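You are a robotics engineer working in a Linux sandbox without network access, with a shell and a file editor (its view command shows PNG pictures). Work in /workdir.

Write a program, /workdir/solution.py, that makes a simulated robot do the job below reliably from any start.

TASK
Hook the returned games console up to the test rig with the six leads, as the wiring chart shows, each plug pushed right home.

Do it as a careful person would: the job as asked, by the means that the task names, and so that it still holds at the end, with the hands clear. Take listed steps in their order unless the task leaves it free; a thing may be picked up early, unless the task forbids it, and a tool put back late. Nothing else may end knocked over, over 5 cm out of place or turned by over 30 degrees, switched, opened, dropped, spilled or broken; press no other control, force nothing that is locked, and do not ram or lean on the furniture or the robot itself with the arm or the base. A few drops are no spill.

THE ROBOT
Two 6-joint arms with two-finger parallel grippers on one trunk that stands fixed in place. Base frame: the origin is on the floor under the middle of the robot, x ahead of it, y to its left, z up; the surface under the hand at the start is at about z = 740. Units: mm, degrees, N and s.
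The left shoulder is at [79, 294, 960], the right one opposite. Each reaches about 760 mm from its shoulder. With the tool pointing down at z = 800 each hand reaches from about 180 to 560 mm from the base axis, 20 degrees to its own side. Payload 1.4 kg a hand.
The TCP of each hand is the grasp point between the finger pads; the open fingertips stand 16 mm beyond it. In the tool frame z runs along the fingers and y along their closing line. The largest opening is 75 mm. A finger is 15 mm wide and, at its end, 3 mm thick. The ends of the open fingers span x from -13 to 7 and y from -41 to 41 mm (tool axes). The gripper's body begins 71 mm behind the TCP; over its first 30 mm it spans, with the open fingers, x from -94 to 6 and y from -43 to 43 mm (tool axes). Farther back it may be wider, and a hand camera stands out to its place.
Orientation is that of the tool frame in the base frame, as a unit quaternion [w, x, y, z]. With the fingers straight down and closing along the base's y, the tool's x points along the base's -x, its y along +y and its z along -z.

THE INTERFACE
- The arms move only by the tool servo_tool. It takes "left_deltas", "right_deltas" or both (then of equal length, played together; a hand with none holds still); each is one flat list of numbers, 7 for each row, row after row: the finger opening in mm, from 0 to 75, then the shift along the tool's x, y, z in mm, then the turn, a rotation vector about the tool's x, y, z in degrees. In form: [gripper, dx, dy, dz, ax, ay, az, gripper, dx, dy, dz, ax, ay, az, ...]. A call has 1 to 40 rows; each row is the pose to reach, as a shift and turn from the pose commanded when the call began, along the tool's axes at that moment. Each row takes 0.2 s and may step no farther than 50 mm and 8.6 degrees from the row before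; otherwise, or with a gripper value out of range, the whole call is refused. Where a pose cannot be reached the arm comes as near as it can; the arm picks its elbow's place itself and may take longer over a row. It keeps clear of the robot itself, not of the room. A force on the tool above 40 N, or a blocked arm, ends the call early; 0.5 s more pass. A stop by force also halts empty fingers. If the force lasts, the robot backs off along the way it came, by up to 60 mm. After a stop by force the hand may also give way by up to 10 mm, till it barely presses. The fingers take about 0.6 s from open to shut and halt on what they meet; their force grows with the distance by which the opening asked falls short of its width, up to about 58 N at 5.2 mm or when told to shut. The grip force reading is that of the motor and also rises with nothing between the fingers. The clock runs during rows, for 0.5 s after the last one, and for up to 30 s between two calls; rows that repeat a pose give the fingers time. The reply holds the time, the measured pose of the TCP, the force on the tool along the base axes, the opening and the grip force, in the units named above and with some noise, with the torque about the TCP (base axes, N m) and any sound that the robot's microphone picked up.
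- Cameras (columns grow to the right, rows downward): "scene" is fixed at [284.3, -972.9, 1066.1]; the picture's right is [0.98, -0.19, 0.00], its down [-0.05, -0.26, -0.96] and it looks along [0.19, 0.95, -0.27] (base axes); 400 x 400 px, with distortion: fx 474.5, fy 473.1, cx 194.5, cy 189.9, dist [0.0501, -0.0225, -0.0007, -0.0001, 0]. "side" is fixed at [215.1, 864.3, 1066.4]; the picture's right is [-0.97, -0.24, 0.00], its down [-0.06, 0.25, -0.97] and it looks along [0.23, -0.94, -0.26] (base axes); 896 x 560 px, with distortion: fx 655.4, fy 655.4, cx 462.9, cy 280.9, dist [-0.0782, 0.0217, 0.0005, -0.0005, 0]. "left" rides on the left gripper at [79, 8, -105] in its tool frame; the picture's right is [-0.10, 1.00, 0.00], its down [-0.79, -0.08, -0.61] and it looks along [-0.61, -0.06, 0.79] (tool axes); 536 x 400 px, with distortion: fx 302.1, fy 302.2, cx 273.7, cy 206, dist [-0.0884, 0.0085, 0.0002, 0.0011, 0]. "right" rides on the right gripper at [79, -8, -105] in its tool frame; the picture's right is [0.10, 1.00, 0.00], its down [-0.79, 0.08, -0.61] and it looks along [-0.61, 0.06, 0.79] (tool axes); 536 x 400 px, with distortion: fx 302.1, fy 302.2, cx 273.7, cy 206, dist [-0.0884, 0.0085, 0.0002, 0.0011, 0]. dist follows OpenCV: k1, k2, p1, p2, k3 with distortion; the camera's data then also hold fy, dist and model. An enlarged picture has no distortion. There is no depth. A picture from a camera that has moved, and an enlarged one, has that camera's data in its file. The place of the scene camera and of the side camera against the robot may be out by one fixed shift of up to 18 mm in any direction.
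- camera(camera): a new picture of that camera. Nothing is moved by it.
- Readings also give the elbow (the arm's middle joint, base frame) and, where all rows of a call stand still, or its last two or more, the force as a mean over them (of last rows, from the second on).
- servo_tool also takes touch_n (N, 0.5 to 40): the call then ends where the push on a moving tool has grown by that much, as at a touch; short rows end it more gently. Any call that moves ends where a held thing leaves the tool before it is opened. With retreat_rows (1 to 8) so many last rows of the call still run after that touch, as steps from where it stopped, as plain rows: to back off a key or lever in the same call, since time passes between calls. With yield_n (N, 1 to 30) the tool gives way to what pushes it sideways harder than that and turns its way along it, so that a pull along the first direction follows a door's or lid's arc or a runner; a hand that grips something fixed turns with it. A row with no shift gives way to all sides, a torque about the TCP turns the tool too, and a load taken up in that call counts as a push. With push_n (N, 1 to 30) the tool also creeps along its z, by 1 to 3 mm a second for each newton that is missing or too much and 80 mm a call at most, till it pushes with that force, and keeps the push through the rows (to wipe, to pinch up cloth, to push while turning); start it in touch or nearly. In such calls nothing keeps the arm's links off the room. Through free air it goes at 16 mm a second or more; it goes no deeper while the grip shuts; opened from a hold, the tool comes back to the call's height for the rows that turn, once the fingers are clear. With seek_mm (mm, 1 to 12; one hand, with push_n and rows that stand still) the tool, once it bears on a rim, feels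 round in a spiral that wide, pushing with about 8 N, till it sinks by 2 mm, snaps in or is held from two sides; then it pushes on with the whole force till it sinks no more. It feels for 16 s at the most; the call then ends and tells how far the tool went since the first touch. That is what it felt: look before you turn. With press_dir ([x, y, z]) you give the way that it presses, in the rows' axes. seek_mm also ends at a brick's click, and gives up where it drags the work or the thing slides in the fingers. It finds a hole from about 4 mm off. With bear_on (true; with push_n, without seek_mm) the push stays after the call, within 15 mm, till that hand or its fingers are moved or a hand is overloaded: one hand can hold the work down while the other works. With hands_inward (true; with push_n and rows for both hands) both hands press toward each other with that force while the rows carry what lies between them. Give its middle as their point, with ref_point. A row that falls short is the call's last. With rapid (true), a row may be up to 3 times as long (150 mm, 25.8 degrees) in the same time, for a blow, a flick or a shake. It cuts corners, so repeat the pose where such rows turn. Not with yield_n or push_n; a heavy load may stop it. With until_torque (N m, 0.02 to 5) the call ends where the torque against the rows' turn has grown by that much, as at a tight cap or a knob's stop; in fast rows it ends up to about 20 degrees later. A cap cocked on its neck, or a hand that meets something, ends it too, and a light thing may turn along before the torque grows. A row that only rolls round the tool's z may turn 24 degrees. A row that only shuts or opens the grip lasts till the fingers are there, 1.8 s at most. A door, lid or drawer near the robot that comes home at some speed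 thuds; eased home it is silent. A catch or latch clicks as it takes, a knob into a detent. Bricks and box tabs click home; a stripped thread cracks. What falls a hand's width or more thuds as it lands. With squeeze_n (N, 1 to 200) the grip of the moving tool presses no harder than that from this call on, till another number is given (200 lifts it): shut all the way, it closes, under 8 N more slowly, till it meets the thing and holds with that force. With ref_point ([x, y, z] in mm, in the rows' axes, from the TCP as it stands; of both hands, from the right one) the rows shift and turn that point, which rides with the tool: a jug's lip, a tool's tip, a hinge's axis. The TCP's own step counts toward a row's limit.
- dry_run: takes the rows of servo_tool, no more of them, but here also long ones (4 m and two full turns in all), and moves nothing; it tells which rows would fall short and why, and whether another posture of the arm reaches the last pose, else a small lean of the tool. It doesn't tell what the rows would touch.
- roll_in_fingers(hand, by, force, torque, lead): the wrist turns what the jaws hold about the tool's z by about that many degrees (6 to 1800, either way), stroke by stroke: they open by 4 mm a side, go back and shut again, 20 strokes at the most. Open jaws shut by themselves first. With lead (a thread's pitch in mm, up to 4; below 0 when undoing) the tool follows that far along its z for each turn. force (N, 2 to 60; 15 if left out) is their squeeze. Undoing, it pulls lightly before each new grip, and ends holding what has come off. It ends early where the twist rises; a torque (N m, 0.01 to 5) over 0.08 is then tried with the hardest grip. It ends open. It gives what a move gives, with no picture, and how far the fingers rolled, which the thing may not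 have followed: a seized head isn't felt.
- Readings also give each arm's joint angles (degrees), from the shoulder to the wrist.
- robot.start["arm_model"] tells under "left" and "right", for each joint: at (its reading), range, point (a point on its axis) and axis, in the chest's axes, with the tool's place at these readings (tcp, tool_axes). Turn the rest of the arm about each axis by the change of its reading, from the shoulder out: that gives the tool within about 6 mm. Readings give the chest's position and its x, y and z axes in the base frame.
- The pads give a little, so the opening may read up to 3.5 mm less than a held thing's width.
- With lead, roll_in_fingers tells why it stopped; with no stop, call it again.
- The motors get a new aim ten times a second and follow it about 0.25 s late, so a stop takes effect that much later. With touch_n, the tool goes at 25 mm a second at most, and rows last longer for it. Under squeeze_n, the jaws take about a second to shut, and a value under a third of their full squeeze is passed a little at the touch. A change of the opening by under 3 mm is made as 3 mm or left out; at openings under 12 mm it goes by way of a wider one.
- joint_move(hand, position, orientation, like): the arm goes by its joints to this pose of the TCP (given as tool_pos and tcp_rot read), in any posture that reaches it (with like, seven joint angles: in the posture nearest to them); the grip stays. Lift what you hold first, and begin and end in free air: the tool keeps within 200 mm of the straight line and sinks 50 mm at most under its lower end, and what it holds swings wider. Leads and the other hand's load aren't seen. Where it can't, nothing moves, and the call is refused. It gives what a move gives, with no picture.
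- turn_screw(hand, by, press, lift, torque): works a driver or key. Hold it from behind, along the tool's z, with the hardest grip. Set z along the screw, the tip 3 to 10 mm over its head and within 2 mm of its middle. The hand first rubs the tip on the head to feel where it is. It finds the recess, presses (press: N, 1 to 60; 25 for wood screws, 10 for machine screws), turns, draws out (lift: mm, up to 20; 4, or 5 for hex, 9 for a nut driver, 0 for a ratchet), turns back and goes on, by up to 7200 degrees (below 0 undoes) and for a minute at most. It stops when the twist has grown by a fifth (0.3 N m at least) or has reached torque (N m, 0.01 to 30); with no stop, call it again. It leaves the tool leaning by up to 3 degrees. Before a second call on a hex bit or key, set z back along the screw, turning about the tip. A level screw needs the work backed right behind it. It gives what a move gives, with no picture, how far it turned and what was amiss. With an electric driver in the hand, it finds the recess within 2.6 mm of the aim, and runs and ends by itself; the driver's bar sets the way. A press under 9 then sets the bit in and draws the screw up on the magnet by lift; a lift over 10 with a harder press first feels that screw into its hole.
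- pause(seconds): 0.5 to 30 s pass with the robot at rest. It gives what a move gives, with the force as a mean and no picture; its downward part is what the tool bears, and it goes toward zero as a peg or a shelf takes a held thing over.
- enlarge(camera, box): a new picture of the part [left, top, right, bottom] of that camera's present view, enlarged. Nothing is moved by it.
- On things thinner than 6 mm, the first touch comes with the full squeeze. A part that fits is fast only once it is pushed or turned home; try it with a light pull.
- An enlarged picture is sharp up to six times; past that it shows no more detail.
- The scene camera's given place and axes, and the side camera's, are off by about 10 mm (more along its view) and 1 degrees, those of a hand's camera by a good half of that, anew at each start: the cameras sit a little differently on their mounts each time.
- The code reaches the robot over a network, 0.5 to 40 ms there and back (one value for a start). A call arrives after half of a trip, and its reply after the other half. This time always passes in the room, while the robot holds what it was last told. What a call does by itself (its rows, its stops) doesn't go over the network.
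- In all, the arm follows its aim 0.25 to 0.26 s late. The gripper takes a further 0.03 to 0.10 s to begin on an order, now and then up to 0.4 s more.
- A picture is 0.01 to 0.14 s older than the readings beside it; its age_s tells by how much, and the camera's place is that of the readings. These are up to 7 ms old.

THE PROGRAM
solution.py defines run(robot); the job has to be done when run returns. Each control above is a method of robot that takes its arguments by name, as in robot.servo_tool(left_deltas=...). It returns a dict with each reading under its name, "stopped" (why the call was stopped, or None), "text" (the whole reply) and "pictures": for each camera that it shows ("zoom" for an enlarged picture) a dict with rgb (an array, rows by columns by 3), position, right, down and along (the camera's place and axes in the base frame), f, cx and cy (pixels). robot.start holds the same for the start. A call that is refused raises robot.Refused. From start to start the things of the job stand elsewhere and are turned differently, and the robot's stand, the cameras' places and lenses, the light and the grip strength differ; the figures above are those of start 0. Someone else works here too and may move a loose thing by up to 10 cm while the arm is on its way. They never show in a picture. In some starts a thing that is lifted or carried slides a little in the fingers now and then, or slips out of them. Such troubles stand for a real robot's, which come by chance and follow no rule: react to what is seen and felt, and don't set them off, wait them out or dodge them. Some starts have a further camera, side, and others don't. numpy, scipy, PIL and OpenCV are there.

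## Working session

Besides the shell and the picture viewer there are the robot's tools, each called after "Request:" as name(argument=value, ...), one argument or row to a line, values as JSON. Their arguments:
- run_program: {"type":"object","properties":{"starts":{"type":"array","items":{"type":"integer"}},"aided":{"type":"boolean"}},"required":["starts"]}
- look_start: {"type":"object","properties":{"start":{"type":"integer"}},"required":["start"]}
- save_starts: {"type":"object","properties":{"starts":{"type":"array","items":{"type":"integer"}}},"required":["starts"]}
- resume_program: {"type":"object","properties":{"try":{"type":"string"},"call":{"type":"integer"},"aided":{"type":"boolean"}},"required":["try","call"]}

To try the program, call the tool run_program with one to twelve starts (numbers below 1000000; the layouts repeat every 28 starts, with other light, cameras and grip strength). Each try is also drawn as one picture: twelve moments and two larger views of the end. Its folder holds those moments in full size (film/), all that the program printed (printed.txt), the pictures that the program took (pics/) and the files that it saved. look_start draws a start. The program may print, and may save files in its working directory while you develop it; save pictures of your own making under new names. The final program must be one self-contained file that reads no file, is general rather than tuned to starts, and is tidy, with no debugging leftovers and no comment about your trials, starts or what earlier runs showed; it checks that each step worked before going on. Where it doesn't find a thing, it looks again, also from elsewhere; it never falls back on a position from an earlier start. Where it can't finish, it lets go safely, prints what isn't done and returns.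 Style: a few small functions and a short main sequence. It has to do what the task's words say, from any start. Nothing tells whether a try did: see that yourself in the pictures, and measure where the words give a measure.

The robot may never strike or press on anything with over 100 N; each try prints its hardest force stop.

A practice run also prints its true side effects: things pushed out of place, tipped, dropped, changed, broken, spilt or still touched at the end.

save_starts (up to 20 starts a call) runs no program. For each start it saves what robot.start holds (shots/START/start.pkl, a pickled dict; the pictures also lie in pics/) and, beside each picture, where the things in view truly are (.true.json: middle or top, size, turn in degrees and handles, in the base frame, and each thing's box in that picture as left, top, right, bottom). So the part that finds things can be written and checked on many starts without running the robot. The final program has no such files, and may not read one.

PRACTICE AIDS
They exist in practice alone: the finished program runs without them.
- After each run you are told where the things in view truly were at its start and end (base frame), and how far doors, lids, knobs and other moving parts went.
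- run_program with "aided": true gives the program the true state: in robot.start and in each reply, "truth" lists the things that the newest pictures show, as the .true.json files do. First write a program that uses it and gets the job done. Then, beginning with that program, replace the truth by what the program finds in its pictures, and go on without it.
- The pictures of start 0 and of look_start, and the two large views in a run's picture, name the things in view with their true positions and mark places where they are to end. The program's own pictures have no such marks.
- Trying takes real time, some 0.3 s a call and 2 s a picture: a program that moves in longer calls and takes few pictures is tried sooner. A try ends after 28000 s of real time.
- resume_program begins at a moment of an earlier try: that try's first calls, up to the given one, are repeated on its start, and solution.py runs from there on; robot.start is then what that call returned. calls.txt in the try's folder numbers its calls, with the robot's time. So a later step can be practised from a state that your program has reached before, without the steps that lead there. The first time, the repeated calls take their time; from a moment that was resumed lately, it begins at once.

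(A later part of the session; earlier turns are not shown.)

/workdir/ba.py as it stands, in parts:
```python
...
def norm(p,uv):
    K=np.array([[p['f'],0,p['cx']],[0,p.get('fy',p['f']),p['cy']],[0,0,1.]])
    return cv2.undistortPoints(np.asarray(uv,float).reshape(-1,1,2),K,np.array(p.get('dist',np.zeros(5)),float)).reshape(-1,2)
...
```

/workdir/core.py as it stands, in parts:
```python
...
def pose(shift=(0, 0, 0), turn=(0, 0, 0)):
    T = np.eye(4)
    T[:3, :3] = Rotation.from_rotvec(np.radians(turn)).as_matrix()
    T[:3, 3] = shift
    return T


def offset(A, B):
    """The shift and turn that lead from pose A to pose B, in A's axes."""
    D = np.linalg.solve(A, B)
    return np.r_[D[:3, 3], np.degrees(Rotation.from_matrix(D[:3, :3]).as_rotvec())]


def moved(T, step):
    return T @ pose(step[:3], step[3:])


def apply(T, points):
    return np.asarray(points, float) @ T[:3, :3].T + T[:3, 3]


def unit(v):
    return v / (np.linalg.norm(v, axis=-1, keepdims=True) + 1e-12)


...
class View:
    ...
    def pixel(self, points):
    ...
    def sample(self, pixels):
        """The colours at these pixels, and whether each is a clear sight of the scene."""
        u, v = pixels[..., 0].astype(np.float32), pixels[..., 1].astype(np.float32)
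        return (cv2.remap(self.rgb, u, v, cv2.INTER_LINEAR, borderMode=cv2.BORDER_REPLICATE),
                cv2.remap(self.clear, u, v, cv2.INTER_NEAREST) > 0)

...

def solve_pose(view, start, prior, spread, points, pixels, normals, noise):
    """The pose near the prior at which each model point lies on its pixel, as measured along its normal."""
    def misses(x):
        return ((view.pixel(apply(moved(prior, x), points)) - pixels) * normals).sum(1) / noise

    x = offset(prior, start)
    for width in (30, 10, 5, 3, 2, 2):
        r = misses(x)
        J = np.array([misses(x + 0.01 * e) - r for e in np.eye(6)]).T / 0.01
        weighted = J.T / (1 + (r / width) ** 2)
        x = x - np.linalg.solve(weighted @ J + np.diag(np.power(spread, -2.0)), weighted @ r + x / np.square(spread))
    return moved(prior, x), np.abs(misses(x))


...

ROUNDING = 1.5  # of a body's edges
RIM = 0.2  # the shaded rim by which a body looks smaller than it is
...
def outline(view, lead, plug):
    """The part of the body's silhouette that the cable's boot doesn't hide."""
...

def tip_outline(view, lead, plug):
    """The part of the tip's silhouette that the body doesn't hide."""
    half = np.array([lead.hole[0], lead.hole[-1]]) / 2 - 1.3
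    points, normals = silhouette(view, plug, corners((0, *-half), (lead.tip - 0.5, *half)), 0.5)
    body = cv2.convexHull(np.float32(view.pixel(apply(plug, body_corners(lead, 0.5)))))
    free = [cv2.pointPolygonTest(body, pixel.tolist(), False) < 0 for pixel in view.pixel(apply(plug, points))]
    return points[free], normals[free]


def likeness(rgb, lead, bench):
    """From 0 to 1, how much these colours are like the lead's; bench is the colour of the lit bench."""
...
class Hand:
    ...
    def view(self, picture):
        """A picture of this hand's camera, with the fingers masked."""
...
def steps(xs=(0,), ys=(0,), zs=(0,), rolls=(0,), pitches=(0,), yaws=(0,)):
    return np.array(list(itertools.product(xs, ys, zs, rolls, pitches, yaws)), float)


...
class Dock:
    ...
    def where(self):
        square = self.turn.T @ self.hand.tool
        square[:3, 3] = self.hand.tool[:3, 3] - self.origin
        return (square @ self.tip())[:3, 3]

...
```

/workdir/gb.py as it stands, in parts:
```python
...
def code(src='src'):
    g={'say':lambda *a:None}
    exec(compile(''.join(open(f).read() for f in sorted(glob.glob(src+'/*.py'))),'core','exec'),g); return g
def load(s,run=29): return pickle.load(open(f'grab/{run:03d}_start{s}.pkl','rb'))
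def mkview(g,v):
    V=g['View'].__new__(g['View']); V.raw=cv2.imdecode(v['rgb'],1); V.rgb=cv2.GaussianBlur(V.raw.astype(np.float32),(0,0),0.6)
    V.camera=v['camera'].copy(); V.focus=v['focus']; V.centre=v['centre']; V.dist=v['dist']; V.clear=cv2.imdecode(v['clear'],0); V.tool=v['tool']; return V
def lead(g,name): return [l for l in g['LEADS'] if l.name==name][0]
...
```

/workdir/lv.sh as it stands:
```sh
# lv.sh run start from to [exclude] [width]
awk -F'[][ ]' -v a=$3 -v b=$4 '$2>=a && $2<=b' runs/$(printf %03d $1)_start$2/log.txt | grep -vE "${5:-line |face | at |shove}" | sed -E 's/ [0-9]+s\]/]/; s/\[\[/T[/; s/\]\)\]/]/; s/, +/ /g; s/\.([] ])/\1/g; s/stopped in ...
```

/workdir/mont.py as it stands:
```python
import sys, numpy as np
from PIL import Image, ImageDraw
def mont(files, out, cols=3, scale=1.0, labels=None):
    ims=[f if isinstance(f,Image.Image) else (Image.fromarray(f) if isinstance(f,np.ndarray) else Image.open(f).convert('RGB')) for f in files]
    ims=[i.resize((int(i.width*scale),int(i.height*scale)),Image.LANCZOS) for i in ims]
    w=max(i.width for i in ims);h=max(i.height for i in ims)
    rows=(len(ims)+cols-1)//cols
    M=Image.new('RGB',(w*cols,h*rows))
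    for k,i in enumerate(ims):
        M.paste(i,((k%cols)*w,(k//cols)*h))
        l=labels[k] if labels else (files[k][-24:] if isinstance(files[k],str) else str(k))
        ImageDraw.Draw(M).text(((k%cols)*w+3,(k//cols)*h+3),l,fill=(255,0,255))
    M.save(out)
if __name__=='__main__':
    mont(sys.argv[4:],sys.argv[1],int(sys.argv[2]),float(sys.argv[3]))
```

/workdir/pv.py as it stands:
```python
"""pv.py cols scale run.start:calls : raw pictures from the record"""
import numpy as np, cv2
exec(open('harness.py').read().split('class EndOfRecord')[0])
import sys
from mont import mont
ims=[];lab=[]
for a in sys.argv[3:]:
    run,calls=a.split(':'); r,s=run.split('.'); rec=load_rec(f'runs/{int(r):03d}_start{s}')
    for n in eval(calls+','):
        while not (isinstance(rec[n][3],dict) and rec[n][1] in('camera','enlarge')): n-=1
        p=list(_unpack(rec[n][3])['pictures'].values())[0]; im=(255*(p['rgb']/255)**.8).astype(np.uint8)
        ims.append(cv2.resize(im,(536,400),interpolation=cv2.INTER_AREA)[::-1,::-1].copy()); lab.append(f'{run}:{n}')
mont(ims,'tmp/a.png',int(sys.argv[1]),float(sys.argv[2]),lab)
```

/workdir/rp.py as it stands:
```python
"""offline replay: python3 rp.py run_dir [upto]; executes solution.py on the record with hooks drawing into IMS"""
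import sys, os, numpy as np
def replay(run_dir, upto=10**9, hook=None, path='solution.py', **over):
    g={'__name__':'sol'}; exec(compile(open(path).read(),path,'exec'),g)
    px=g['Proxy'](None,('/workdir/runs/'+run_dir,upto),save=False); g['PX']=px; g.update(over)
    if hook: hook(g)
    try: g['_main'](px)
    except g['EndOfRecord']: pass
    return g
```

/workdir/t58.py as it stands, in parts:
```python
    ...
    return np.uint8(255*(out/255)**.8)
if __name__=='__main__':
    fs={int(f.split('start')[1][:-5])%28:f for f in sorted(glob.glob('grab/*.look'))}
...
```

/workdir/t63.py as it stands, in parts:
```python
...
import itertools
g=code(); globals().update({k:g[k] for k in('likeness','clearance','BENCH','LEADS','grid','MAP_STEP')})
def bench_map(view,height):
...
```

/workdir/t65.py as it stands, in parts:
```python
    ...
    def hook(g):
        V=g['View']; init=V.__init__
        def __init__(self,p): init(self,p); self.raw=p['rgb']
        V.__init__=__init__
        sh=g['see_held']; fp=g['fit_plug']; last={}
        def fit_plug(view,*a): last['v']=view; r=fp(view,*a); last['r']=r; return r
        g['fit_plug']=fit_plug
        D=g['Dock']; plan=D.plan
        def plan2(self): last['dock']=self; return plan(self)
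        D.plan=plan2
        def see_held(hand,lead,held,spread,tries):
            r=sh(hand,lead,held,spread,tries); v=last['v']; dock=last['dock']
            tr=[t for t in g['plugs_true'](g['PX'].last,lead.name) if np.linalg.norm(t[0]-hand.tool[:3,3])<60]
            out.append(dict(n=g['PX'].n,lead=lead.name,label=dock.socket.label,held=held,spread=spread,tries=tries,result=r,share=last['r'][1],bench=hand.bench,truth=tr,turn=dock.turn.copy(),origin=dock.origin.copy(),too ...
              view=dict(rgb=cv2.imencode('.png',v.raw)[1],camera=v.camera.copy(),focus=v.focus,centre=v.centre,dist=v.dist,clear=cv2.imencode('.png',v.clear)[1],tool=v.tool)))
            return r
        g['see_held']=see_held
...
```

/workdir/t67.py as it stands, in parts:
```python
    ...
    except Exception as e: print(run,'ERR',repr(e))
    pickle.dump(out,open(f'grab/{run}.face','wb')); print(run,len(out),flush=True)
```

View /workdir/tmp/a.png

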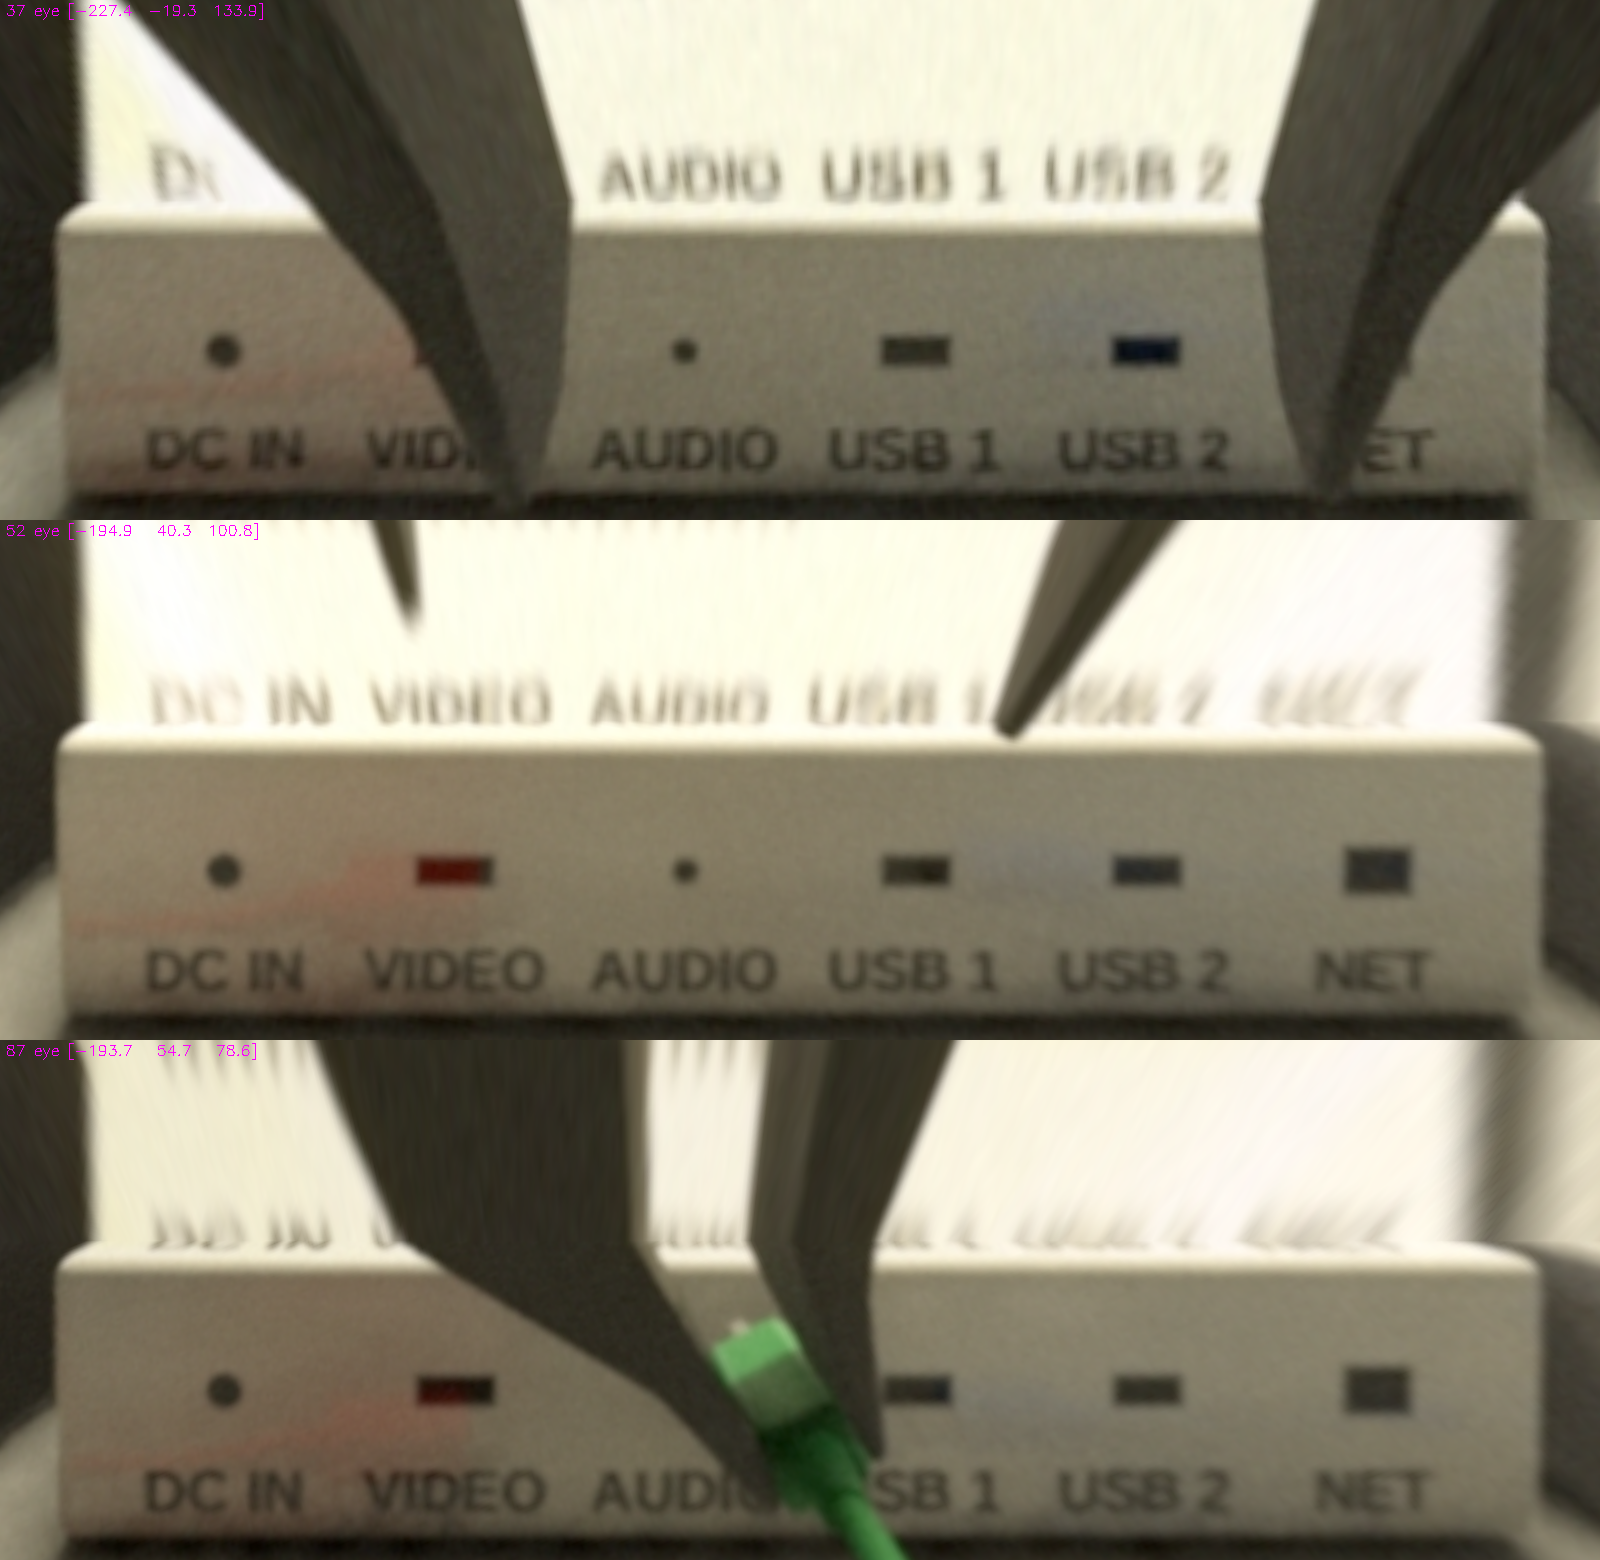

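```bash
cd /workdir && (nohup python3 t67.py 2000 runs/037_start40 runs/037_start33 runs/037_start54 runs/037_start45 runs/037_start46 runs/037_start50 runs/037_start41 runs/037_start29 runs/037_start55 runs/037_start63 runs/037_start65 > tmp/h2.log 2>&1 &) ; cat > t69.py <<'E'
from gb import *
g=code(); S={s.label:s for s in g['SOCKETS']}
def edge(V,T,y,z,ny,nz,sign,reach=4):
    ts,us=g['grid'](np.arange(-reach,reach+.01,.2),np.arange(-6,6.1,1))
    c,seen=V.sample(V.pixel(g['apply'](T,np.stack([0*ts,y+ts*ny-us*nz,z+ts*nz+us*ny],-1))))
    if not seen.all(): return np.nan
    p=c[...,1].mean(0); d=np.gradient(np.log(p+10) if LOG else p); d=d*sign if sign else abs(d)
    k=d.argmax(); w=np.maximum(d-.6*d[k],0)*(abs(ts[0]-ts[0,k])<2)
    return (w@ts[0])/w.sum() if 2<k<len(d)-3 else np.nan
for LOG in (0,1):
 for run in sys.argv[1:]:
    F=pickle.load(open(f'grab/{run}.face','rb')); R=[]
    for f in F:
        if f['face']=='console' and f['count']>=15:
            V=mkview(g,f['view']); T=f['result']@g['pose']((0,-S[f['label']].y,0))
            R.append([edge(V,T,y,24,0,1,1) for y in(120,60,0,-60,-120)]+[edge(V,T,148.5,z,1,0,0) for z in(12,-8)]+[edge(V,T,-148.5,z,-1,0,0) for z in(12,-8)]+[edge(V,T,y,-28.5,0,-1,-1) for y in(120,0,-120)])
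    R=np.array(R); np.set_printoptions(precision=2)
    print(run,len(R),np.nanmedian(R,0),'\n   mad',1.5*np.nanmedian(abs(R-np.nanmedian(R,0)),0),np.isfinite(R).sum(0))
E
python3 t69.py 037_start32 2>/dev/null
```

```text
037_start32 45 [ 0.46  0.24  0.49  0.46  0.38  0.27 -0.36 -0.06 -0.29  0.38  0.03  0.27] 
   mad [0.04 0.13 0.05 0.08 0.09 0.31 0.59 0.26 0.28 0.37 0.49 0.28] [31 22 22 33 34 27 36 35 35 44 28 42]
037_start32 45 [-0.06 -0.27  0.   -0.01 -0.07  0.66 -0.23  0.25 -0.    0.78  0.32  0.73] 
   mad [0.06 0.19 0.07 0.11 0.12 0.22 0.33 0.27 0.14 0.34 0.36 0.28] [31 22 22 33 34 27 36 35 35 44 28 42]
```

```bash
cd /workdir && sh lv.sh 37 40 335 780 'line|shove|face| at |down|hold|flat|width' 125 | head -120
```

```text
[335] plug [348.6 351.5 747.1] 86.89 0 [-2.9 0.2 1.8 -0.2 -0.1 0.1] 0.98
[335] == black DC OUT [348.6 351.5] 86.89
[335] plan DC OUT 25 0
[337] plug [347.8 351.2 746.4] 87.27 0 [-0.3 0.8 -0.7 -0.5 -0.6 0.4] 0.93
[344] held [0.8 0 -0.6 -8.1 -0.9 0 ] 0.52 w -1.0
[351] TOUCH black [0.9 0.9 6.6] T[509 368 780 1 92]
[352] held [0.1 -0.3 -3.8 4.9 -2.7 0.1] 0.58 w -1.0
[361] held [-0.3 0 -1.3 1.7 0.4 -0.1] 0.56 w -1.0
[361] PECK (0 0) [2.2 -0.8 -4.3] T[512 367 775 0 89]
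[368] TOUCH black [-0.4 -0.5 4.2] T[509 367 783 0 88]
[369] held [0.1 -0.2 5.1 2 -4.5 -0.1] 0.74 w -1.0
[377] held [0 -0.1 0.6 1.4 -1.7 -0.1] 0.65 w -1.0
[377] PECK (0 0) [2.9 -1 1.9] T[512 367 776 0 86]
[381] PUSH 15 [4.3 -1.1 1.7] False T[513 367 777 0 83]
[382] held [-0.1 -0.1 0.2 0.5 -1.5 -0.1] 0.54 w -1.0
[384] STOP row 6 (left hand): the arm was blocked
[387] PUSH 21 [4.6 -1.7 1.9] False T[514 367 778 0 81]
[388] held [0 -0.1 -0 -0 0.1 -0.1] 0.74 w -1.0
[389] STOP row 5 (left hand): the arm was blocked
[393] STOP row 6 (left hand): the arm was blocked
[395] PUSH 27 [4.4 -1.4 2.5] False T[514 366 778 2 81]
[396] held [-0.1 -0 -0 0.6 0 -0 ] 0.86 w -1.0
[397] STOP row 6 (left hand): the arm was blocked
[401] STOP row 6 (left hand): the arm was blocked
[403] PUSH 33 [5.3 -1.7 3.3] False T[514 366 778 4 81]
[408] FAILED serve the hand is held back
[409] DONE False [-24.4 -0.9 -7.1]
[416] INSPECT DC IN False empty 0.97
[419] INSPECT DC OUT False empty 0.97
[431] black [(2.4 324 28 -30) (2.02 365 357 45) (0.77 288 297 55) (0.7 509 100 89)]
[431] ends [(559.4310996085144) (369.19513665193745)] 34.57 14.6
[431] try black [-68.9 255.8] 150.0
[432] STOP None ["left hand out of reach approached as far as the arm can: row 18 (row 18: the arm would meet the robot's bod
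[432] FAILED find_plug the arm was stopped
[432] try black [324.3 28.8] -30.0
[434] STOP None ["left hand out of reach approached as far as the arm can: row 2 (row 2: the arm would meet the robot's body;
[434] FAILED find_plug the arm was stopped
[434] try black [365.7 357.2] 45.0
[436] STOP None ["left hand out of reach approached as far as the arm can: row 3 (row 3: the arm would meet the robot's body;
[436] FAILED find_plug the arm was stopped
[436] try black [288.2 297.1] 55.0
[438] STOP None ["left hand out of reach approached as far as the arm can: row 2 (row 2: the arm would meet the robot's body;
[438] FAILED find_plug the arm was stopped
[438] FAILED connect no loose plug is to be seen
[442] INSPECT DC IN False empty 0.97
[445] INSPECT DC OUT False empty 0.97
[457] black [(2.29 365 355 45) (1.78 322 27 -30) (0.83 206 186 -125) (0.71 513 100 89)]
[457] ends [(303.69397008750906) (464.065348974577)] -17.48 -17.48
[457] try black [365.7 355.8] 45.0
[460] plug [371.8 355 746.5] 45.35 1 [-2.7 1.5 -0 1.2 2.1 0.3] 0.93
[460] tail 1.0 2
[462] plug [371.2 352.6 746.5] 45.04 1 [-2.1 -1.3 -0.1 -0.1 0.1 -0.3] 0.98
[462] == black DC OUT [371.2 352.6] 45.04
[462] plan DC OUT 25 0
[464] plug [371 353.1 745.8] 45.26 0 [0.2 0.4 -0.7 -0.7 -0.3 0.2] 0.98
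[471] held [0.9 0.1 -0.7 -5.3 -0.6 -0 ] 0.59 w -1.0
[479] TOUCH black [2.2 0 5.6] T[509 367 780 1 91]
[480] held [-0.1 -0.2 -6.3 4.9 1.9 0.1] 0.57 w -1.0
[492] held [0 -0.2 -0.5 2.5 2.8 0 ] 0.74 w -1.0
[492] PECK (0 0) [-0.2 0 -2 ] T[509 368 779 1 93]
[499] TOUCH black [-0.6 -0.6 4.8] T[509 368 784 1 95]
[500] held [-0.1 -0.2 -1 -0.4 2.4 0.1] 0.68 w -1.0
[511] held [-0.3 -0 -1.1 2.3 -2.2 -0 ] 0.61 w -1.0
[511] PECK (0 0) [0.3 -0.2 0.3] T[509 368 780 1 98]
[523] held [0.3 -0 0.7 0.7 2.4 -0 ] 0.74 w -1.0
[523] PECK (0 -1.2) [0.6 0.7 -1.2] T[509 370 779 1 96]
[525] PUSH 15 [0.5 1 -2.4] False T[509 370 778 1 97]
[536] held [-0.4 -0.1 0.3 0.7 -2.8 0.1] 0.62 w -1.0
[536] PECK (0 1.2) [0.4 0.4 2.6] T[509 369 781 1 99]
[547] held [0.1 0.1 0.4 -1.3 1.9 0 ] 0.7 w -1.0
[547] PECK (1.2 0) [0.1 1.5 -0.5] T[509 370 780 1 96]
[558] held [-0.1 0.1 -0.3 -0.7 -1.7 0 ] 0.53 w -1.0
[558] PECK (-1.2 0) [0 -1.1 0.6] T[509 368 780 0 98]
[560] DONE False [-11.5 -0.4 -5 ]
[566] INSPECT DC IN False empty 0.97
[569] INSPECT DC OUT False empty 0.97
[581] black [(2.32 369 356 35) (1.7 330 32 -40) (0.9 508 97 89) (0.89 234 261 70)]
[581] ends [(305.4119660101898) (468.8173915225948)] -16.08 -16.08
[581] try black [369.6 356.6] 35.0
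[584] rolled 0.83 [-0.2 0 0.1 -0.1 0 -0 ] 0.81
[584] plug [373.3 354.3 747.3] 36.15 0 [-2.4 0.2 0.8 -0 -0.1 1.1] 0.83
[584] tail 1.0 4
[586] plug [373.9 352.7 746.5] 36.19 0 [-0.5 -1.6 -0.8 0.9 0.7 0 ] 0.91
[586] == black DC OUT [373.9 352.7] 36.19
[586] plan DC OUT 25 0
[588] plug [372.8 354.7 745.8] 36.58 0 [0.3 2.3 -0.8 -1.1 0.8 0.4] 0.98
[595] held [0.8 0.2 -0.9 -3.5 -0.8 -0 ] 0.75 w -0.8
[602] TOUCH black [2.8 0.9 6.1] T[509 368 781 1 90]
[603] held [-0.1 -0 -0.1 -0.4 -5.1 0 ] 0.58 w -1.0
[614] held [0.4 -0 1.3 1 -0.6 0 ] 0.75 w -1.0
[614] PECK (0 0) [3.4 -0 1.8] T[512 367 776 0 86]
[618] PUSH 15 [4.6 -0.3 1.5] False T[514 367 776 -1 84]
[619] held [0.1 0 -0.1 1.8 0.8 -0 ] 0.85 w -1.0
[621] STOP row 6 (left hand): the arm was blocked
[624] PUSH 21 [5.6 -0.2 1.4] False T[515 367 776 0 86]
[625] held [0.1 -0 -0.2 0.1 2.1 0 ] 0.76 w -1.0
[626] HEARD servo_tool snap
[626] STOP row 5 (left hand): the arm was blocked
[628] PUSH 27 [9.1 0 1.2] True T[518 367 775 0 87]
[629] DONE True [9.3 -0.2 1 ]
[635] INSPECT DC IN False empty 0.97
[638] INSPECT DC OUT True [-0.3 -0 -0.1 1.5 0.2 0 ] 0.67 hole None
[650] black [(1.68 333 40 -80) (1.03 515 400 95) (0.88 508 96 89) (0.85 367 300 75)]
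[650] try black [333 40] -80.0
[653] rolled 0.53 [-5.9 -0.2 -2.2 1.1 -5 1.6] 0.55
[653] plug [332.7 7.6 743.6] 83.43 0 [-24.8 -2.5 -2.9 1.2 -2.5 13.4] 0.53
[653] tail -0.85 4
[656] rolled 0.55 [2.4 -0.2 3.8 -15.6 -0.1 -1.5] 0.56
[656] plug [330.1 -23.7 745.4] -92.32 -1 [-0.7 0.9 3.3 -1.3 1.5 4.3] 0.55
[656] tail 0.45 0
[656] FAILED find_plug what lies there isn't the plug
[656] try black [515.9 400.4] 95.0
[659] rolled 0.68 [-8.5 -23.5 19.7 2 2.2 2.5] 0.9
[659] plug [538.1 374.6 772.6] 2.22 2 [-7.7 -19 26.1 1.9 2.2 7.2] 0.9
[659] tail 0.95 4
[661] plug [537.8 368.9 773 ] 1.92 2 [-0.6 -5.7 0.6 0.8 1.5 -0.4] 0.86
[661] == black DC IN [537.8 368.9] 1.92
[661] plan DC IN 25 0
[664] plug [536.1 367.9 773.5] 1.65 1 [-1.7 -0.9 0.5 -0.9 -0.8 -0.2] 0.98
[671] FAILED serve the arm was stopped
```

```bash
cd /workdir && sh lv.sh 37 40 664 780 'line|shove|face| at |down|hold|flat|width' 125; python3 pv.py 3 1 37.40:352,369,480,652,653,656
```

```text
[664] plug [536.1 367.9 773.5] 1.65 1 [-1.7 -0.9 0.5 -0.9 -0.8 -0.2] 0.98
[671] FAILED serve the arm was stopped
[672] DONE False [17.1 303.2 1.7]
[673] HEARD servo_tool pop
[679] INSPECT DC IN False empty 0.97
[682] INSPECT DC OUT True empty 0.97
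[694] black [(2.36 476 407 25) (1.24 333 40 -75) (0.78 507 -97 -90) (0.75 516 102 89)]
[694] ends [(343.04593264508725) (428.95967126363485)] -43.89 -43.89
[694] try black [65 215.5] -155.0
[695] STOP None ["left hand out of reach approached as far as the arm can: row 15 (row 15: the arm would meet the robot's bod
[695] FAILED find_plug the arm was stopped
[695] try black [476.4 407.3] 25.0
[699] plug [484.3 408.1 746.6] 30.26 0 [-6.1 1 0.1 0.8 0.8 5.3] 0.99
[699] tail 1.0 4
[701] plug [484.6 404.8 746.6] 29.89 0 [-1.4 -3 -0 0.1 0.3 -0.4] 0.93
[701] == black DC OUT [484.6 404.8] 29.89
[701] plan DC OUT 25 0
[703] plug [484.9 406.2 745.7] 30.52 0 [1 1 -0.8 -0.6 -0.4 0.6] 0.95
[710] held [0.1 0.1 -0.7 -2.9 -0.8 -0 ] 0.78 w -1.0
[719] TOUCH black [3.4 0.1 7.5] T[509 367 782 1 90]
[720] held [0.2 0 1.2 0.7 2.1 0 ] 0.73 w -1.0
[738] held [0.1 -0 0.1 0 -0.5 0 ] 0.7 w -1.0
[738] PECK (0 0) [3.4 -0.6 -0 ] T[512 367 773 1 92]
[742] PUSH 15 [5.1 -0.4 0.2] False T[514 367 773 0 91]
[743] held [-0.2 -0 -1.5 -0.2 2.5 -0 ] 0.67 w -1.0
[744] HEARD servo_tool snap
[745] PUSH 21 [8.6 -0.1 -0.9] True T[518 367 773 0 93]
[746] DONE True [7.2 0.4 -1.7]
[752] INSPECT USB 1 False empty 0.97
[755] INSPECT DRIVE False empty 0.98
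[767] white [(1.4 446 -420 -75) (0.85 358 -80 100) (0.55 507 -440 -165) (0.41 511 -526 -90)]
[767] ends [(367.3593130791111) (205.77818513405663)] -37.9 -49.91
[767] try white [358.3 -81 ] 100.0
[770] rolled 0.36 [5.9 0.5 -5.3 44.9 -3.8 1.3] 0.33
[770] plug [360.4 -80.5 743.5] 98.86 0 [0.1 -2.2 -1.5 0.6 -1.2 -1.1] 0.36
[770] FAILED find_plug no plug is seen there
[770] try white [446.1 -420.9] -75.0
[773] plug [455.5 -413.5 748.3] -79.88 4 [-12.8 -0.9 3.3 4.1 1.1 0.1] 0.85
[773] tail 0.78 1
[775] plug [453.7 -410.2 747.3] -79.7 5 [-3.5 -1.2 -1 1.2 1.3 0.1] 0.9
[775] == white DRIVE [453.7 -410.2] -79.7
[775] plan DRIVE 25 0
[778] plug [449.1 -410.1 746.6] -79.63 5 [-0.9 -4.6 -0.3 0.5 -0.8 0.1] 0.9
```

View /workdir/tmp/a.png

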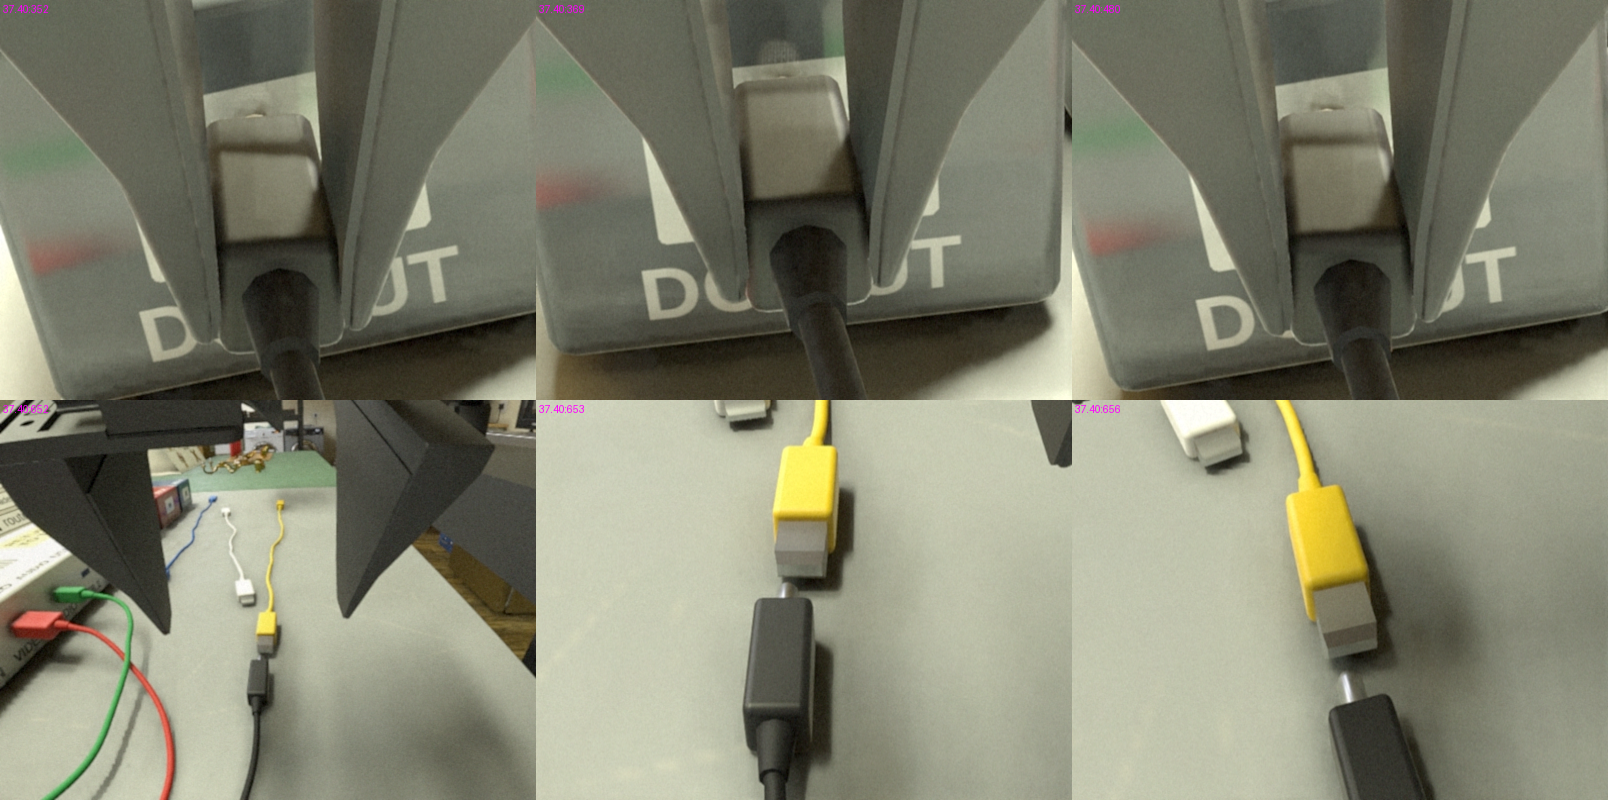

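```bash
cd /workdir && cat tmp/h1.log tmp/h2.log | grep -v seated; cat > t70.py <<'E'
"""held-fit evaluation: replays each grasp's chain of fits with the current src"""
from gb import *
import os
g=code(os.environ.get('SRC','src')); globals().update({k:g[k] for k in('pose','apply','offset','steps','unit','fit_plug')})
def errors(h,held,L):
    sq=h['turn'].T@h['tool']; sq[:3,3]=h['tool'][:3,3]-h['origin']; P=sq@held
    tip=apply(P,(L.tip,0,0)); pitch=np.degrees(np.arcsin(P[2,0]))
    if not h['truth']: return tip,np.nan,np.nan
    c,y,t=h['truth'][0]; tz=c[2]-774+(L.body[0]/2+L.tip)*np.sin(np.radians(t-90))
    return tip,tip[2]-tz,pitch-(t-90)
def evaluate(first,touch,track,files=None,show=False):
    R=[]
    for f in files or sorted(glob.glob('grab/*.held')):
        held=None; bad=False
        for h in pickle.load(open(f,'rb')):
            L=lead(g,h['lead']); V=mkview(g,h['view']); kind=0 if h['spread'][0]==5 else 1 if h['spread'][2]>2 else 2
            if kind==0: held=first(V,L,h['held'],h['bench']); k=0; continue
            if held is None: continue
            k+=1
            if kind==1: held=touch(V,L,held,h['bench'],errors(h,held,L)[0][0],h)
            else: held=track(V,L,held,h['bench'])
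            if k<=3: R.append((f[5:-5],h['n'],L.name,h['label'],k,*errors(h,held,L)[1:],*errors(h,h['result'],L)[1:]))
    return R
def report(R,worst=12):
    for name in ('black','red','green','white','blue','yellow',None):
        A=np.array([r[5:] for r in R if (r[2]==name or not name) and np.isfinite(r[5])])
        if len(A): print(f'{name!s:7}',len(A),'new z %.2f±%.2f pitch %.1f±%.1f n>1.5:%d | old z %.2f±%.2f pitch %.1f±%.1f n>1.5:%d'%(A[:,0].mean(),A[:,0].std(),A[:,1].mean(),A[:,1].std(),(abs(A[:,0])>1.5).sum(),A[:,2].mean(),A[:,2].std(),A[:,3].mean(),A[:,3].std(),(abs(A[:,2])>1.5).sum()))
    for r in sorted([r for r in R if np.isfinite(r[5])],key=lambda r:-abs(r[5])-abs(r[6])/3)[:worst]: print(r[:5],np.array(r[5:]))
if __name__=='__main__':
    def fit(V,L,held,b,spread,tries):
        p,s=fit_plug(V,L,V.tool@held,spread,tries,b); return np.linalg.solve(V.tool,p) if s>.4 else held
    tr=lambda V,L,held,b,reach=2: fit(V,L,held,b,(0.8,0.2,reach/2.1,4,2.2+.4*reach,.3),steps(zs=range(-reach,reach+1),pitches=(-4,0,4)))
    report(evaluate(lambda V,L,held,b: fit(V,L,held,b,(5,.2,1.5,8,2,.3),steps(range(-9,10),pitches=(-6,-3,0,3,6))),lambda V,L,held,b,x,h: tr(V,L,held@pose((-x,0,0)),b,6),tr))
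E
python3 - <<'E'
import pickle
H=pickle.load(open('/workdir/grab/037_start32.held','rb')); print([h['truth'] for h in H[:4]])
E
time python3 t70.py
```

```text
037_start40 81
[[(array([ 463., -134.,  797.]), 3.0, 93)], [(array([ 496., -130.,  778.]), 3.0, 91)], [(array([ 503., -129.,  774.]), 4.0, 91)], [(array([ 505., -128.,  775.]), 3.0, 89)]]
black   24 new z -1.10±3.11 pitch 0.8±4.2 n>1.5:9 | old z -1.10±3.11 pitch 0.8±4.2 n>1.5:9
red     14 new z 0.57±0.55 pitch 1.0±1.7 n>1.5:1 | old z 0.57±0.55 pitch 1.0±1.7 n>1.5:1
green   14 new z 0.49±0.53 pitch 0.2±0.6 n>1.5:1 | old z 0.49±0.53 pitch 0.2±0.6 n>1.5:1
white   26 new z 2.23±1.13 pitch 4.1±3.1 n>1.5:19 | old z 2.23±1.13 pitch 4.1±3.1 n>1.5:19
blue    16 new z 0.66±0.55 pitch 0.9±0.8 n>1.5:3 | old z 0.66±0.55 pitch 0.9±0.8 n>1.5:3
None    94 new z 0.61±2.11 pitch 1.7±3.2 n>1.5:33 | old z 0.61±2.11 pitch 1.7±3.2 n>1.5:33
('037_start40', 500, 'black', 'DC OUT', 3) [-8.9 -8.4 -8.9 -8.4]
('037_start40', 492, 'black', 'DC OUT', 2) [-8.4 -6.2 -8.4 -6.2]
('037_start40', 480, 'black', 'DC OUT', 1) [-7.5 -3.1 -7.5 -3.1]
('037_start55', 579, 'white', 'DRIVE', 2) [ 4.1 12.3  4.1 12.3]
('037_start55', 588, 'white', 'DRIVE', 3) [3.5 9.1 3.5 9.1]
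('037_start40', 1041, 'white', 'DRIVE', 2) [3.7 6.3 3.7 6.3]
('037_start32', 451, 'white', 'DRIVE', 3) [3.2 7.4 3.2 7.4]
('037_start55', 717, 'white', 'DRIVE', 3) [3.  7.4 3.  7.4]
('037_start40', 820, 'white', 'DRIVE', 3) [3.4 5.8 3.4 5.8]
('037_start40', 937, 'white', 'USB 1', 2) [3.8 4.5 3.8 4.5]
('037_start40', 361, 'black', 'DC OUT', 2) [-4.8  1.1 -4.8  1.1]
('037_start32', 442, 'white', 'DRIVE', 2) [3.1 5.8 3.1 5.8]
real	0m23.634s
user	0m16.273s
sys	0m0.064s
```

```bash
cd /workdir && cat > t71.py <<'E'
from t70 import *
globals().update({k:g[k] for k in('moved','solve_pose','outline','tip_outline','likeness','ROUNDING','RIM')})
O=dict(drop=1,grey=1,tipw=.015,tipfix=0,crease=0,side=1,strain=.012,pivot=8,roll0=8,roll=4,pitch=5,xs=1,zs=.7,div=3,p0=2,x0=5,z0=1.5,sat=.08,slide=(0,),inset=0.44,n=5)
for a in sys.argv[1:]:
    if '=' in a: k,v=a.split('='); assert k in O; O[k]=eval(v)
def strengths(view,lead,bench,pixels,normals,steps,own):
    spots = pixels[:, None] + steps[:, None] * normals[:, None]
    (inner, seen), (outer, seen_too) = (view.sample(spots + 1.2 * k * normals[:, None]) for k in (-1, 1))
    change = np.linalg.norm((inner - outer) / (inner + outer + 30), axis=-1)
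    drop = (likeness(inner, lead, bench) - likeness(outer, lead, bench))*O['drop']*(O['grey'] if lead.name in('black','white') else 1)
    drop = np.where(own[:,None],drop,0.4*np.sign((outer-inner).sum(-1)))
    return change, np.tanh(change / O['sat']) * (0.6 + drop) * (seen & seen_too)
def shape(view,lead,plug):
    p,n=outline(view,lead,plug); own=np.ones(len(p),bool); w=np.where(abs(n[:,1])>.8,O['side'],1.)
    if O['crease']:
        L,W,H=lead.body; ys=np.linspace(2-W/2,W/2-2,int(O['crease']))
        p=np.vstack([p,np.c_[0*ys-L+O['inset'],ys,0*ys+H/2-O['inset']]]); n=np.vstack([n,np.tile([.7,0,.7],(len(ys),1))]); own=np.r_[own,np.zeros(len(ys),bool)]; w=np.r_[w,np.ones(len(ys))]
    return p,n,own,w
def fit(view, lead, held, bench, spread, tries):
    P=pose((O['pivot']-lead.body[0],0,0)); Q=np.linalg.inv(P); prior=view.tool@held@P
    def projected(plug, points, normals):
        pixels = view.pixel(apply(plug, points))
        return pixels, unit(view.pixel(apply(plug, points + 0.1 * normals)) - pixels)
    def support(plug, shape, slack):
        if len(shape[0]) == 0: return 0.0, 0.0
        st = np.linspace(-slack, slack, 5) * scale
        own,w=shape[2:] if len(shape)>2 else (np.ones(len(shape[0]),bool),)*2
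        change, strength = strengths(view, lead, bench, *projected(plug, *shape[:2]), st, own)
        return np.tanh(change / 0.08).max(1).mean(), (strength.max(1)*w).sum()/w.sum()
    def score(plug, body, tip, slack):
        strain = np.square(offset(prior, plug@P) / spread).sum()
        return support(plug, body, slack)[1] + (O['tipw'] * len(tip[0]) ** 0.8+O['tipfix']) * support(plug, tip, 0.7)[0] - O['strain'] * strain
    def refined(plug):
        for reach in (1.6, 1.0, 0.6, 0.5)[O.get('skip',0):]:
            points, normals,own,w = shape(view, lead, plug)
            pixels, normals = projected(plug, points, normals)
            st = np.arange(-1, 1, 0.5 / max(reach * scale, 2.5)) * max(reach * scale, 2.5)
            change, strength = strengths(view, lead, bench, pixels, normals, st, own)
            best = (strength * np.sqrt(change) * (1 - 0.4 * (st / st[0]) ** 2)).argmax(1)
            at = np.arange(len(best)), best
            weight = np.maximum(change - 0.6 * change[at][:, None], 0) * (abs(st - st[best][:, None]) < 2)
            pixels = pixels + normals * (weight @ st / (weight.sum(1) + 1e-9))[:, None]
            good = strength[at] > 0.15
            plug, misses = solve_pose(view, plug@P, prior, np.divide(spread, O['div']), apply(Q,points[good]), pixels[good], normals[good], max(0.15 * scale, 0.4)/np.sqrt(w[good]))
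            plug=plug@Q
        seen = max(view.sample(pixels[None])[1].sum(), 0.4 * len(pixels))
        share = np.minimum(strength[at][good] / 0.6, 1)[misses < 2].sum() / seen
        return score(plug, shape(view, lead, plug), tip_outline(view, lead, plug), 0.25), plug, share
    scale = view.scale((prior@Q)[:3, 3]); sh=shape(view,lead,prior@Q),tip_outline(view,lead,prior@Q)
    scores = np.array([score(moved(prior, step)@Q, *sh, 0.7) for step in tries]); fits = []
    while len(fits) < O['n'] and scores.max() > -9:
        step = tries[scores.argmax()]
        fits.append(refined(moved(prior, step)@Q))
        scores[np.linalg.norm((tries - step) * (1, 1, 1, 0.15, 0.4, 0.3), axis=1) < O.get('nms',3.2)] = -9
    _,p,s=max(fits, key=lambda fit: fit[0])
    return np.linalg.solve(view.tool,p) if s>.4 else held
first=lambda V,L,held,b: fit(V,L,held,b,(O['x0'],.2,O['z0'],O['roll0'],O['p0'],.3),steps(range(-9,10),pitches=(-6,-3,0,3,6)))
track=lambda V,L,held,b: fit(V,L,held,b,(O['xs'],.2,O['zs'],O['roll'],O['pitch'],.3),steps(O['slide'],pitches=range(-12,13,2)))
def touch(V,L,held,b,x,h):
    eye=apply(np.linalg.inv(V.tool@held),V.eye)*(1,0,1)
    return track(V,L,held@pose(-x*eye/eye[0]),b)
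if __name__=='__main__':
    print(sys.argv[1:]); report(evaluate(first,touch,track),int(os.environ.get('W',0)))
E
python3 t71.py; python3 t71.py tipw=0; python3 t71.py tipw=0 crease=12; python3 t71.py tipw=0 crease=12 grey=.3 side=.4;cat tmp/h1.log tmp/h2.log | grep -v seated
```

```text
[]
black   24 new z 0.50±3.34 pitch -0.7±4.4 n>1.5:6 | old z -1.10±3.11 pitch 0.8±4.2 n>1.5:9
red     14 new z 0.52±0.36 pitch 0.4±0.6 n>1.5:0 | old z 0.57±0.55 pitch 1.0±1.7 n>1.5:1
green   14 new z 0.43±0.47 pitch -0.0±0.6 n>1.5:0 | old z 0.49±0.53 pitch 0.2±0.6 n>1.5:1
white   26 new z 1.48±0.99 pitch -0.3±3.1 n>1.5:12 | old z 2.23±1.13 pitch 4.1±3.1 n>1.5:19
blue    16 new z 0.79±0.56 pitch 0.7±0.8 n>1.5:3 | old z 0.66±0.55 pitch 0.9±0.8 n>1.5:3
None    94 new z 0.81±1.85 pitch -0.1±2.8 n>1.5:21 | old z 0.61±2.11 pitch 1.7±3.2 n>1.5:33
['tipw=0']
black   28 new z 0.47±3.41 pitch -0.6±4.3 n>1.5:6 | old z -0.99±2.90 pitch 0.6±3.9 n>1.5:9
red     20 new z 0.45±0.37 pitch 0.4±0.6 n>1.5:0 | old z 0.50±0.52 pitch 0.9±1.4 n>1.5:1
green   18 new z 0.35±0.50 pitch 0.0±0.6 n>1.5:0 | old z 0.39±0.54 pitch 0.2±0.6 n>1.5:1
white   37 new z 1.23±1.16 pitch 0.1±3.6 n>1.5:14 | old z 2.21±1.31 pitch 5.3±4.5 n>1.5:25
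blue    20 new z 0.64±0.84 pitch 0.8±0.9 n>1.5:4 | old z 0.45±0.68 pitch 0.8±0.8 n>1.5:3
None    123 new z 0.71±1.83 pitch 0.1±2.9 n>1.5:24 | old z 0.65±1.99 pitch 2.0±3.8 n>1.5:39
['tipw=0', 'crease=12']
black   28 new z -0.40±1.03 pitch -1.9±1.4 n>1.5:4 | old z -0.99±2.90 pitch 0.6±3.9 n>1.5:9
red     20 new z -0.14±1.55 pitch -2.0±2.1 n>1.5:2 | old z 0.50±0.52 pitch 0.9±1.4 n>1.5:1
green   18 new z -0.28±0.56 pitch -2.2±0.8 n>1.5:0 | old z 0.39±0.54 pitch 0.2±0.6 n>1.5:1
white   37 new z 1.32±1.17 pitch -0.2±3.3 n>1.5:16 | old z 2.21±1.31 pitch 5.3±4.5 n>1.5:25
blue    20 new z 0.41±0.79 pitch -1.2±0.6 n>1.5:3 | old z 0.45±0.68 pitch 0.8±0.8 n>1.5:3
None    123 new z 0.31±1.30 pitch -1.3±2.3 n>1.5:25 | old z 0.65±1.99 pitch 2.0±3.8 n>1.5:39
['tipw=0', 'crease=12', 'grey=.3', 'side=.4']
black   28 new z -0.68±1.40 pitch -2.2±1.8 n>1.5:6 | old z -0.99±2.90 pitch 0.6±3.9 n>1.5:9
red     20 new z 0.20±1.38 pitch -1.6±1.8 n>1.5:1 | old z 0.50±0.52 pitch 0.9±1.4 n>1.5:1
green   18 new z -0.24±0.52 pitch -2.1±0.8 n>1.5:0 | old z 0.39±0.54 pitch 0.2±0.6 n>1.5:1
white   37 new z 1.50±1.39 pitch 0.5±5.1 n>1.5:18 | old z 2.21±1.31 pitch 5.3±4.5 n>1.5:25
blue    20 new z 0.44±0.75 pitch -1.2±0.6 n>1.5:3 | old z 0.45±0.68 pitch 0.8±0.8 n>1.5:3
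None    123 new z 0.37±1.47 pitch -1.1±3.3 n>1.5:28 | old z 0.65±1.99 pitch 2.0±3.8 n>1.5:39
037_start40 81
037_start45 63
```

```bash
cd /workdir && sed -i "s#'src/\(\w*\)\.py'#'\1'#" tmp/e.py && PYTHONPATH=. python3 tmp/e.py && diff -rq src src_old7; sleep 420; cat tmp/h1.log tmp/h2.log | grep -v seated; python3 t69.py $(ls grab/*.face | xargs -n1 basename | sed 's/.face//') 2>/dev/null
```

```text
Files src/c_face.py and src_old7/c_face.py differ
Files src/d_spot.py and src_old7/d_spot.py differ
Files src/f_find.py and src_old7/f_find.py differ
Files src/g_pick.py and src_old7/g_pick.py differ
037_start40 81
037_start45 63
037_start46 52
037_start29 43
037_start40 432
037_start33 236
037_start32 45 [ 0.46  0.24  0.49  0.46  0.38  0.27 -0.36 -0.06 -0.29  0.38  0.03  0.27] 
   mad [0.04 0.13 0.05 0.08 0.09 0.31 0.59 0.26 0.28 0.37 0.49 0.28] [31 22 22 33 34 27 36 35 35 44 28 42]
037_start33 39 [ 0.43  0.32  0.48  0.5   0.68  0.49  0.36 -0.27 -0.49 -0.15  0.21  0.34] 
   mad [0.16 0.31 0.15 0.09 0.18 0.18 0.3  0.38 0.27 0.48 0.7  0.49] [20 13 27 34 24 27 33 22 25 32 33 29]
037_start40 53 [ 0.35  0.25  0.27  0.23  0.31  0.23 -0.28 -0.03 -0.15  0.27  0.16  0.27] 
   mad [0.14 0.07 0.07 0.11 0.11 0.33 0.38 0.18 0.2  0.24 0.51 0.39] [50 29 23 30 37 28 40 30 33 52 30 44]
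037_start32 45 [-0.06 -0.27  0.   -0.01 -0.07  0.66 -0.23  0.25 -0.    0.78  0.32  0.73] 
   mad [0.06 0.19 0.07 0.11 0.12 0.22 0.33 0.27 0.14 0.34 0.36 0.28] [31 22 22 33 34 27 36 35 35 44 28 42]
037_start33 39 [-0.04 -0.39 -0.07 -0.01  0.18  0.69  0.45  0.02 -0.26  0.34  0.3   0.69] 
   mad [0.19 0.15 0.18 0.08 0.18 0.14 0.28 0.56 0.31 0.59 0.49 0.49] [20 13 27 34 24 27 33 22 25 32 33 28]
037_start40 53 [-0.14 -0.29 -0.19 -0.15 -0.07  0.51 -0.07  0.18  0.07  0.68  0.41  0.75] 
   mad [0.15 0.13 0.05 0.06 0.09 0.18 0.32 0.18 0.21 0.25 0.3  0.34] [50 29 23 30 37 28 39 30 33 52 30 44]
```

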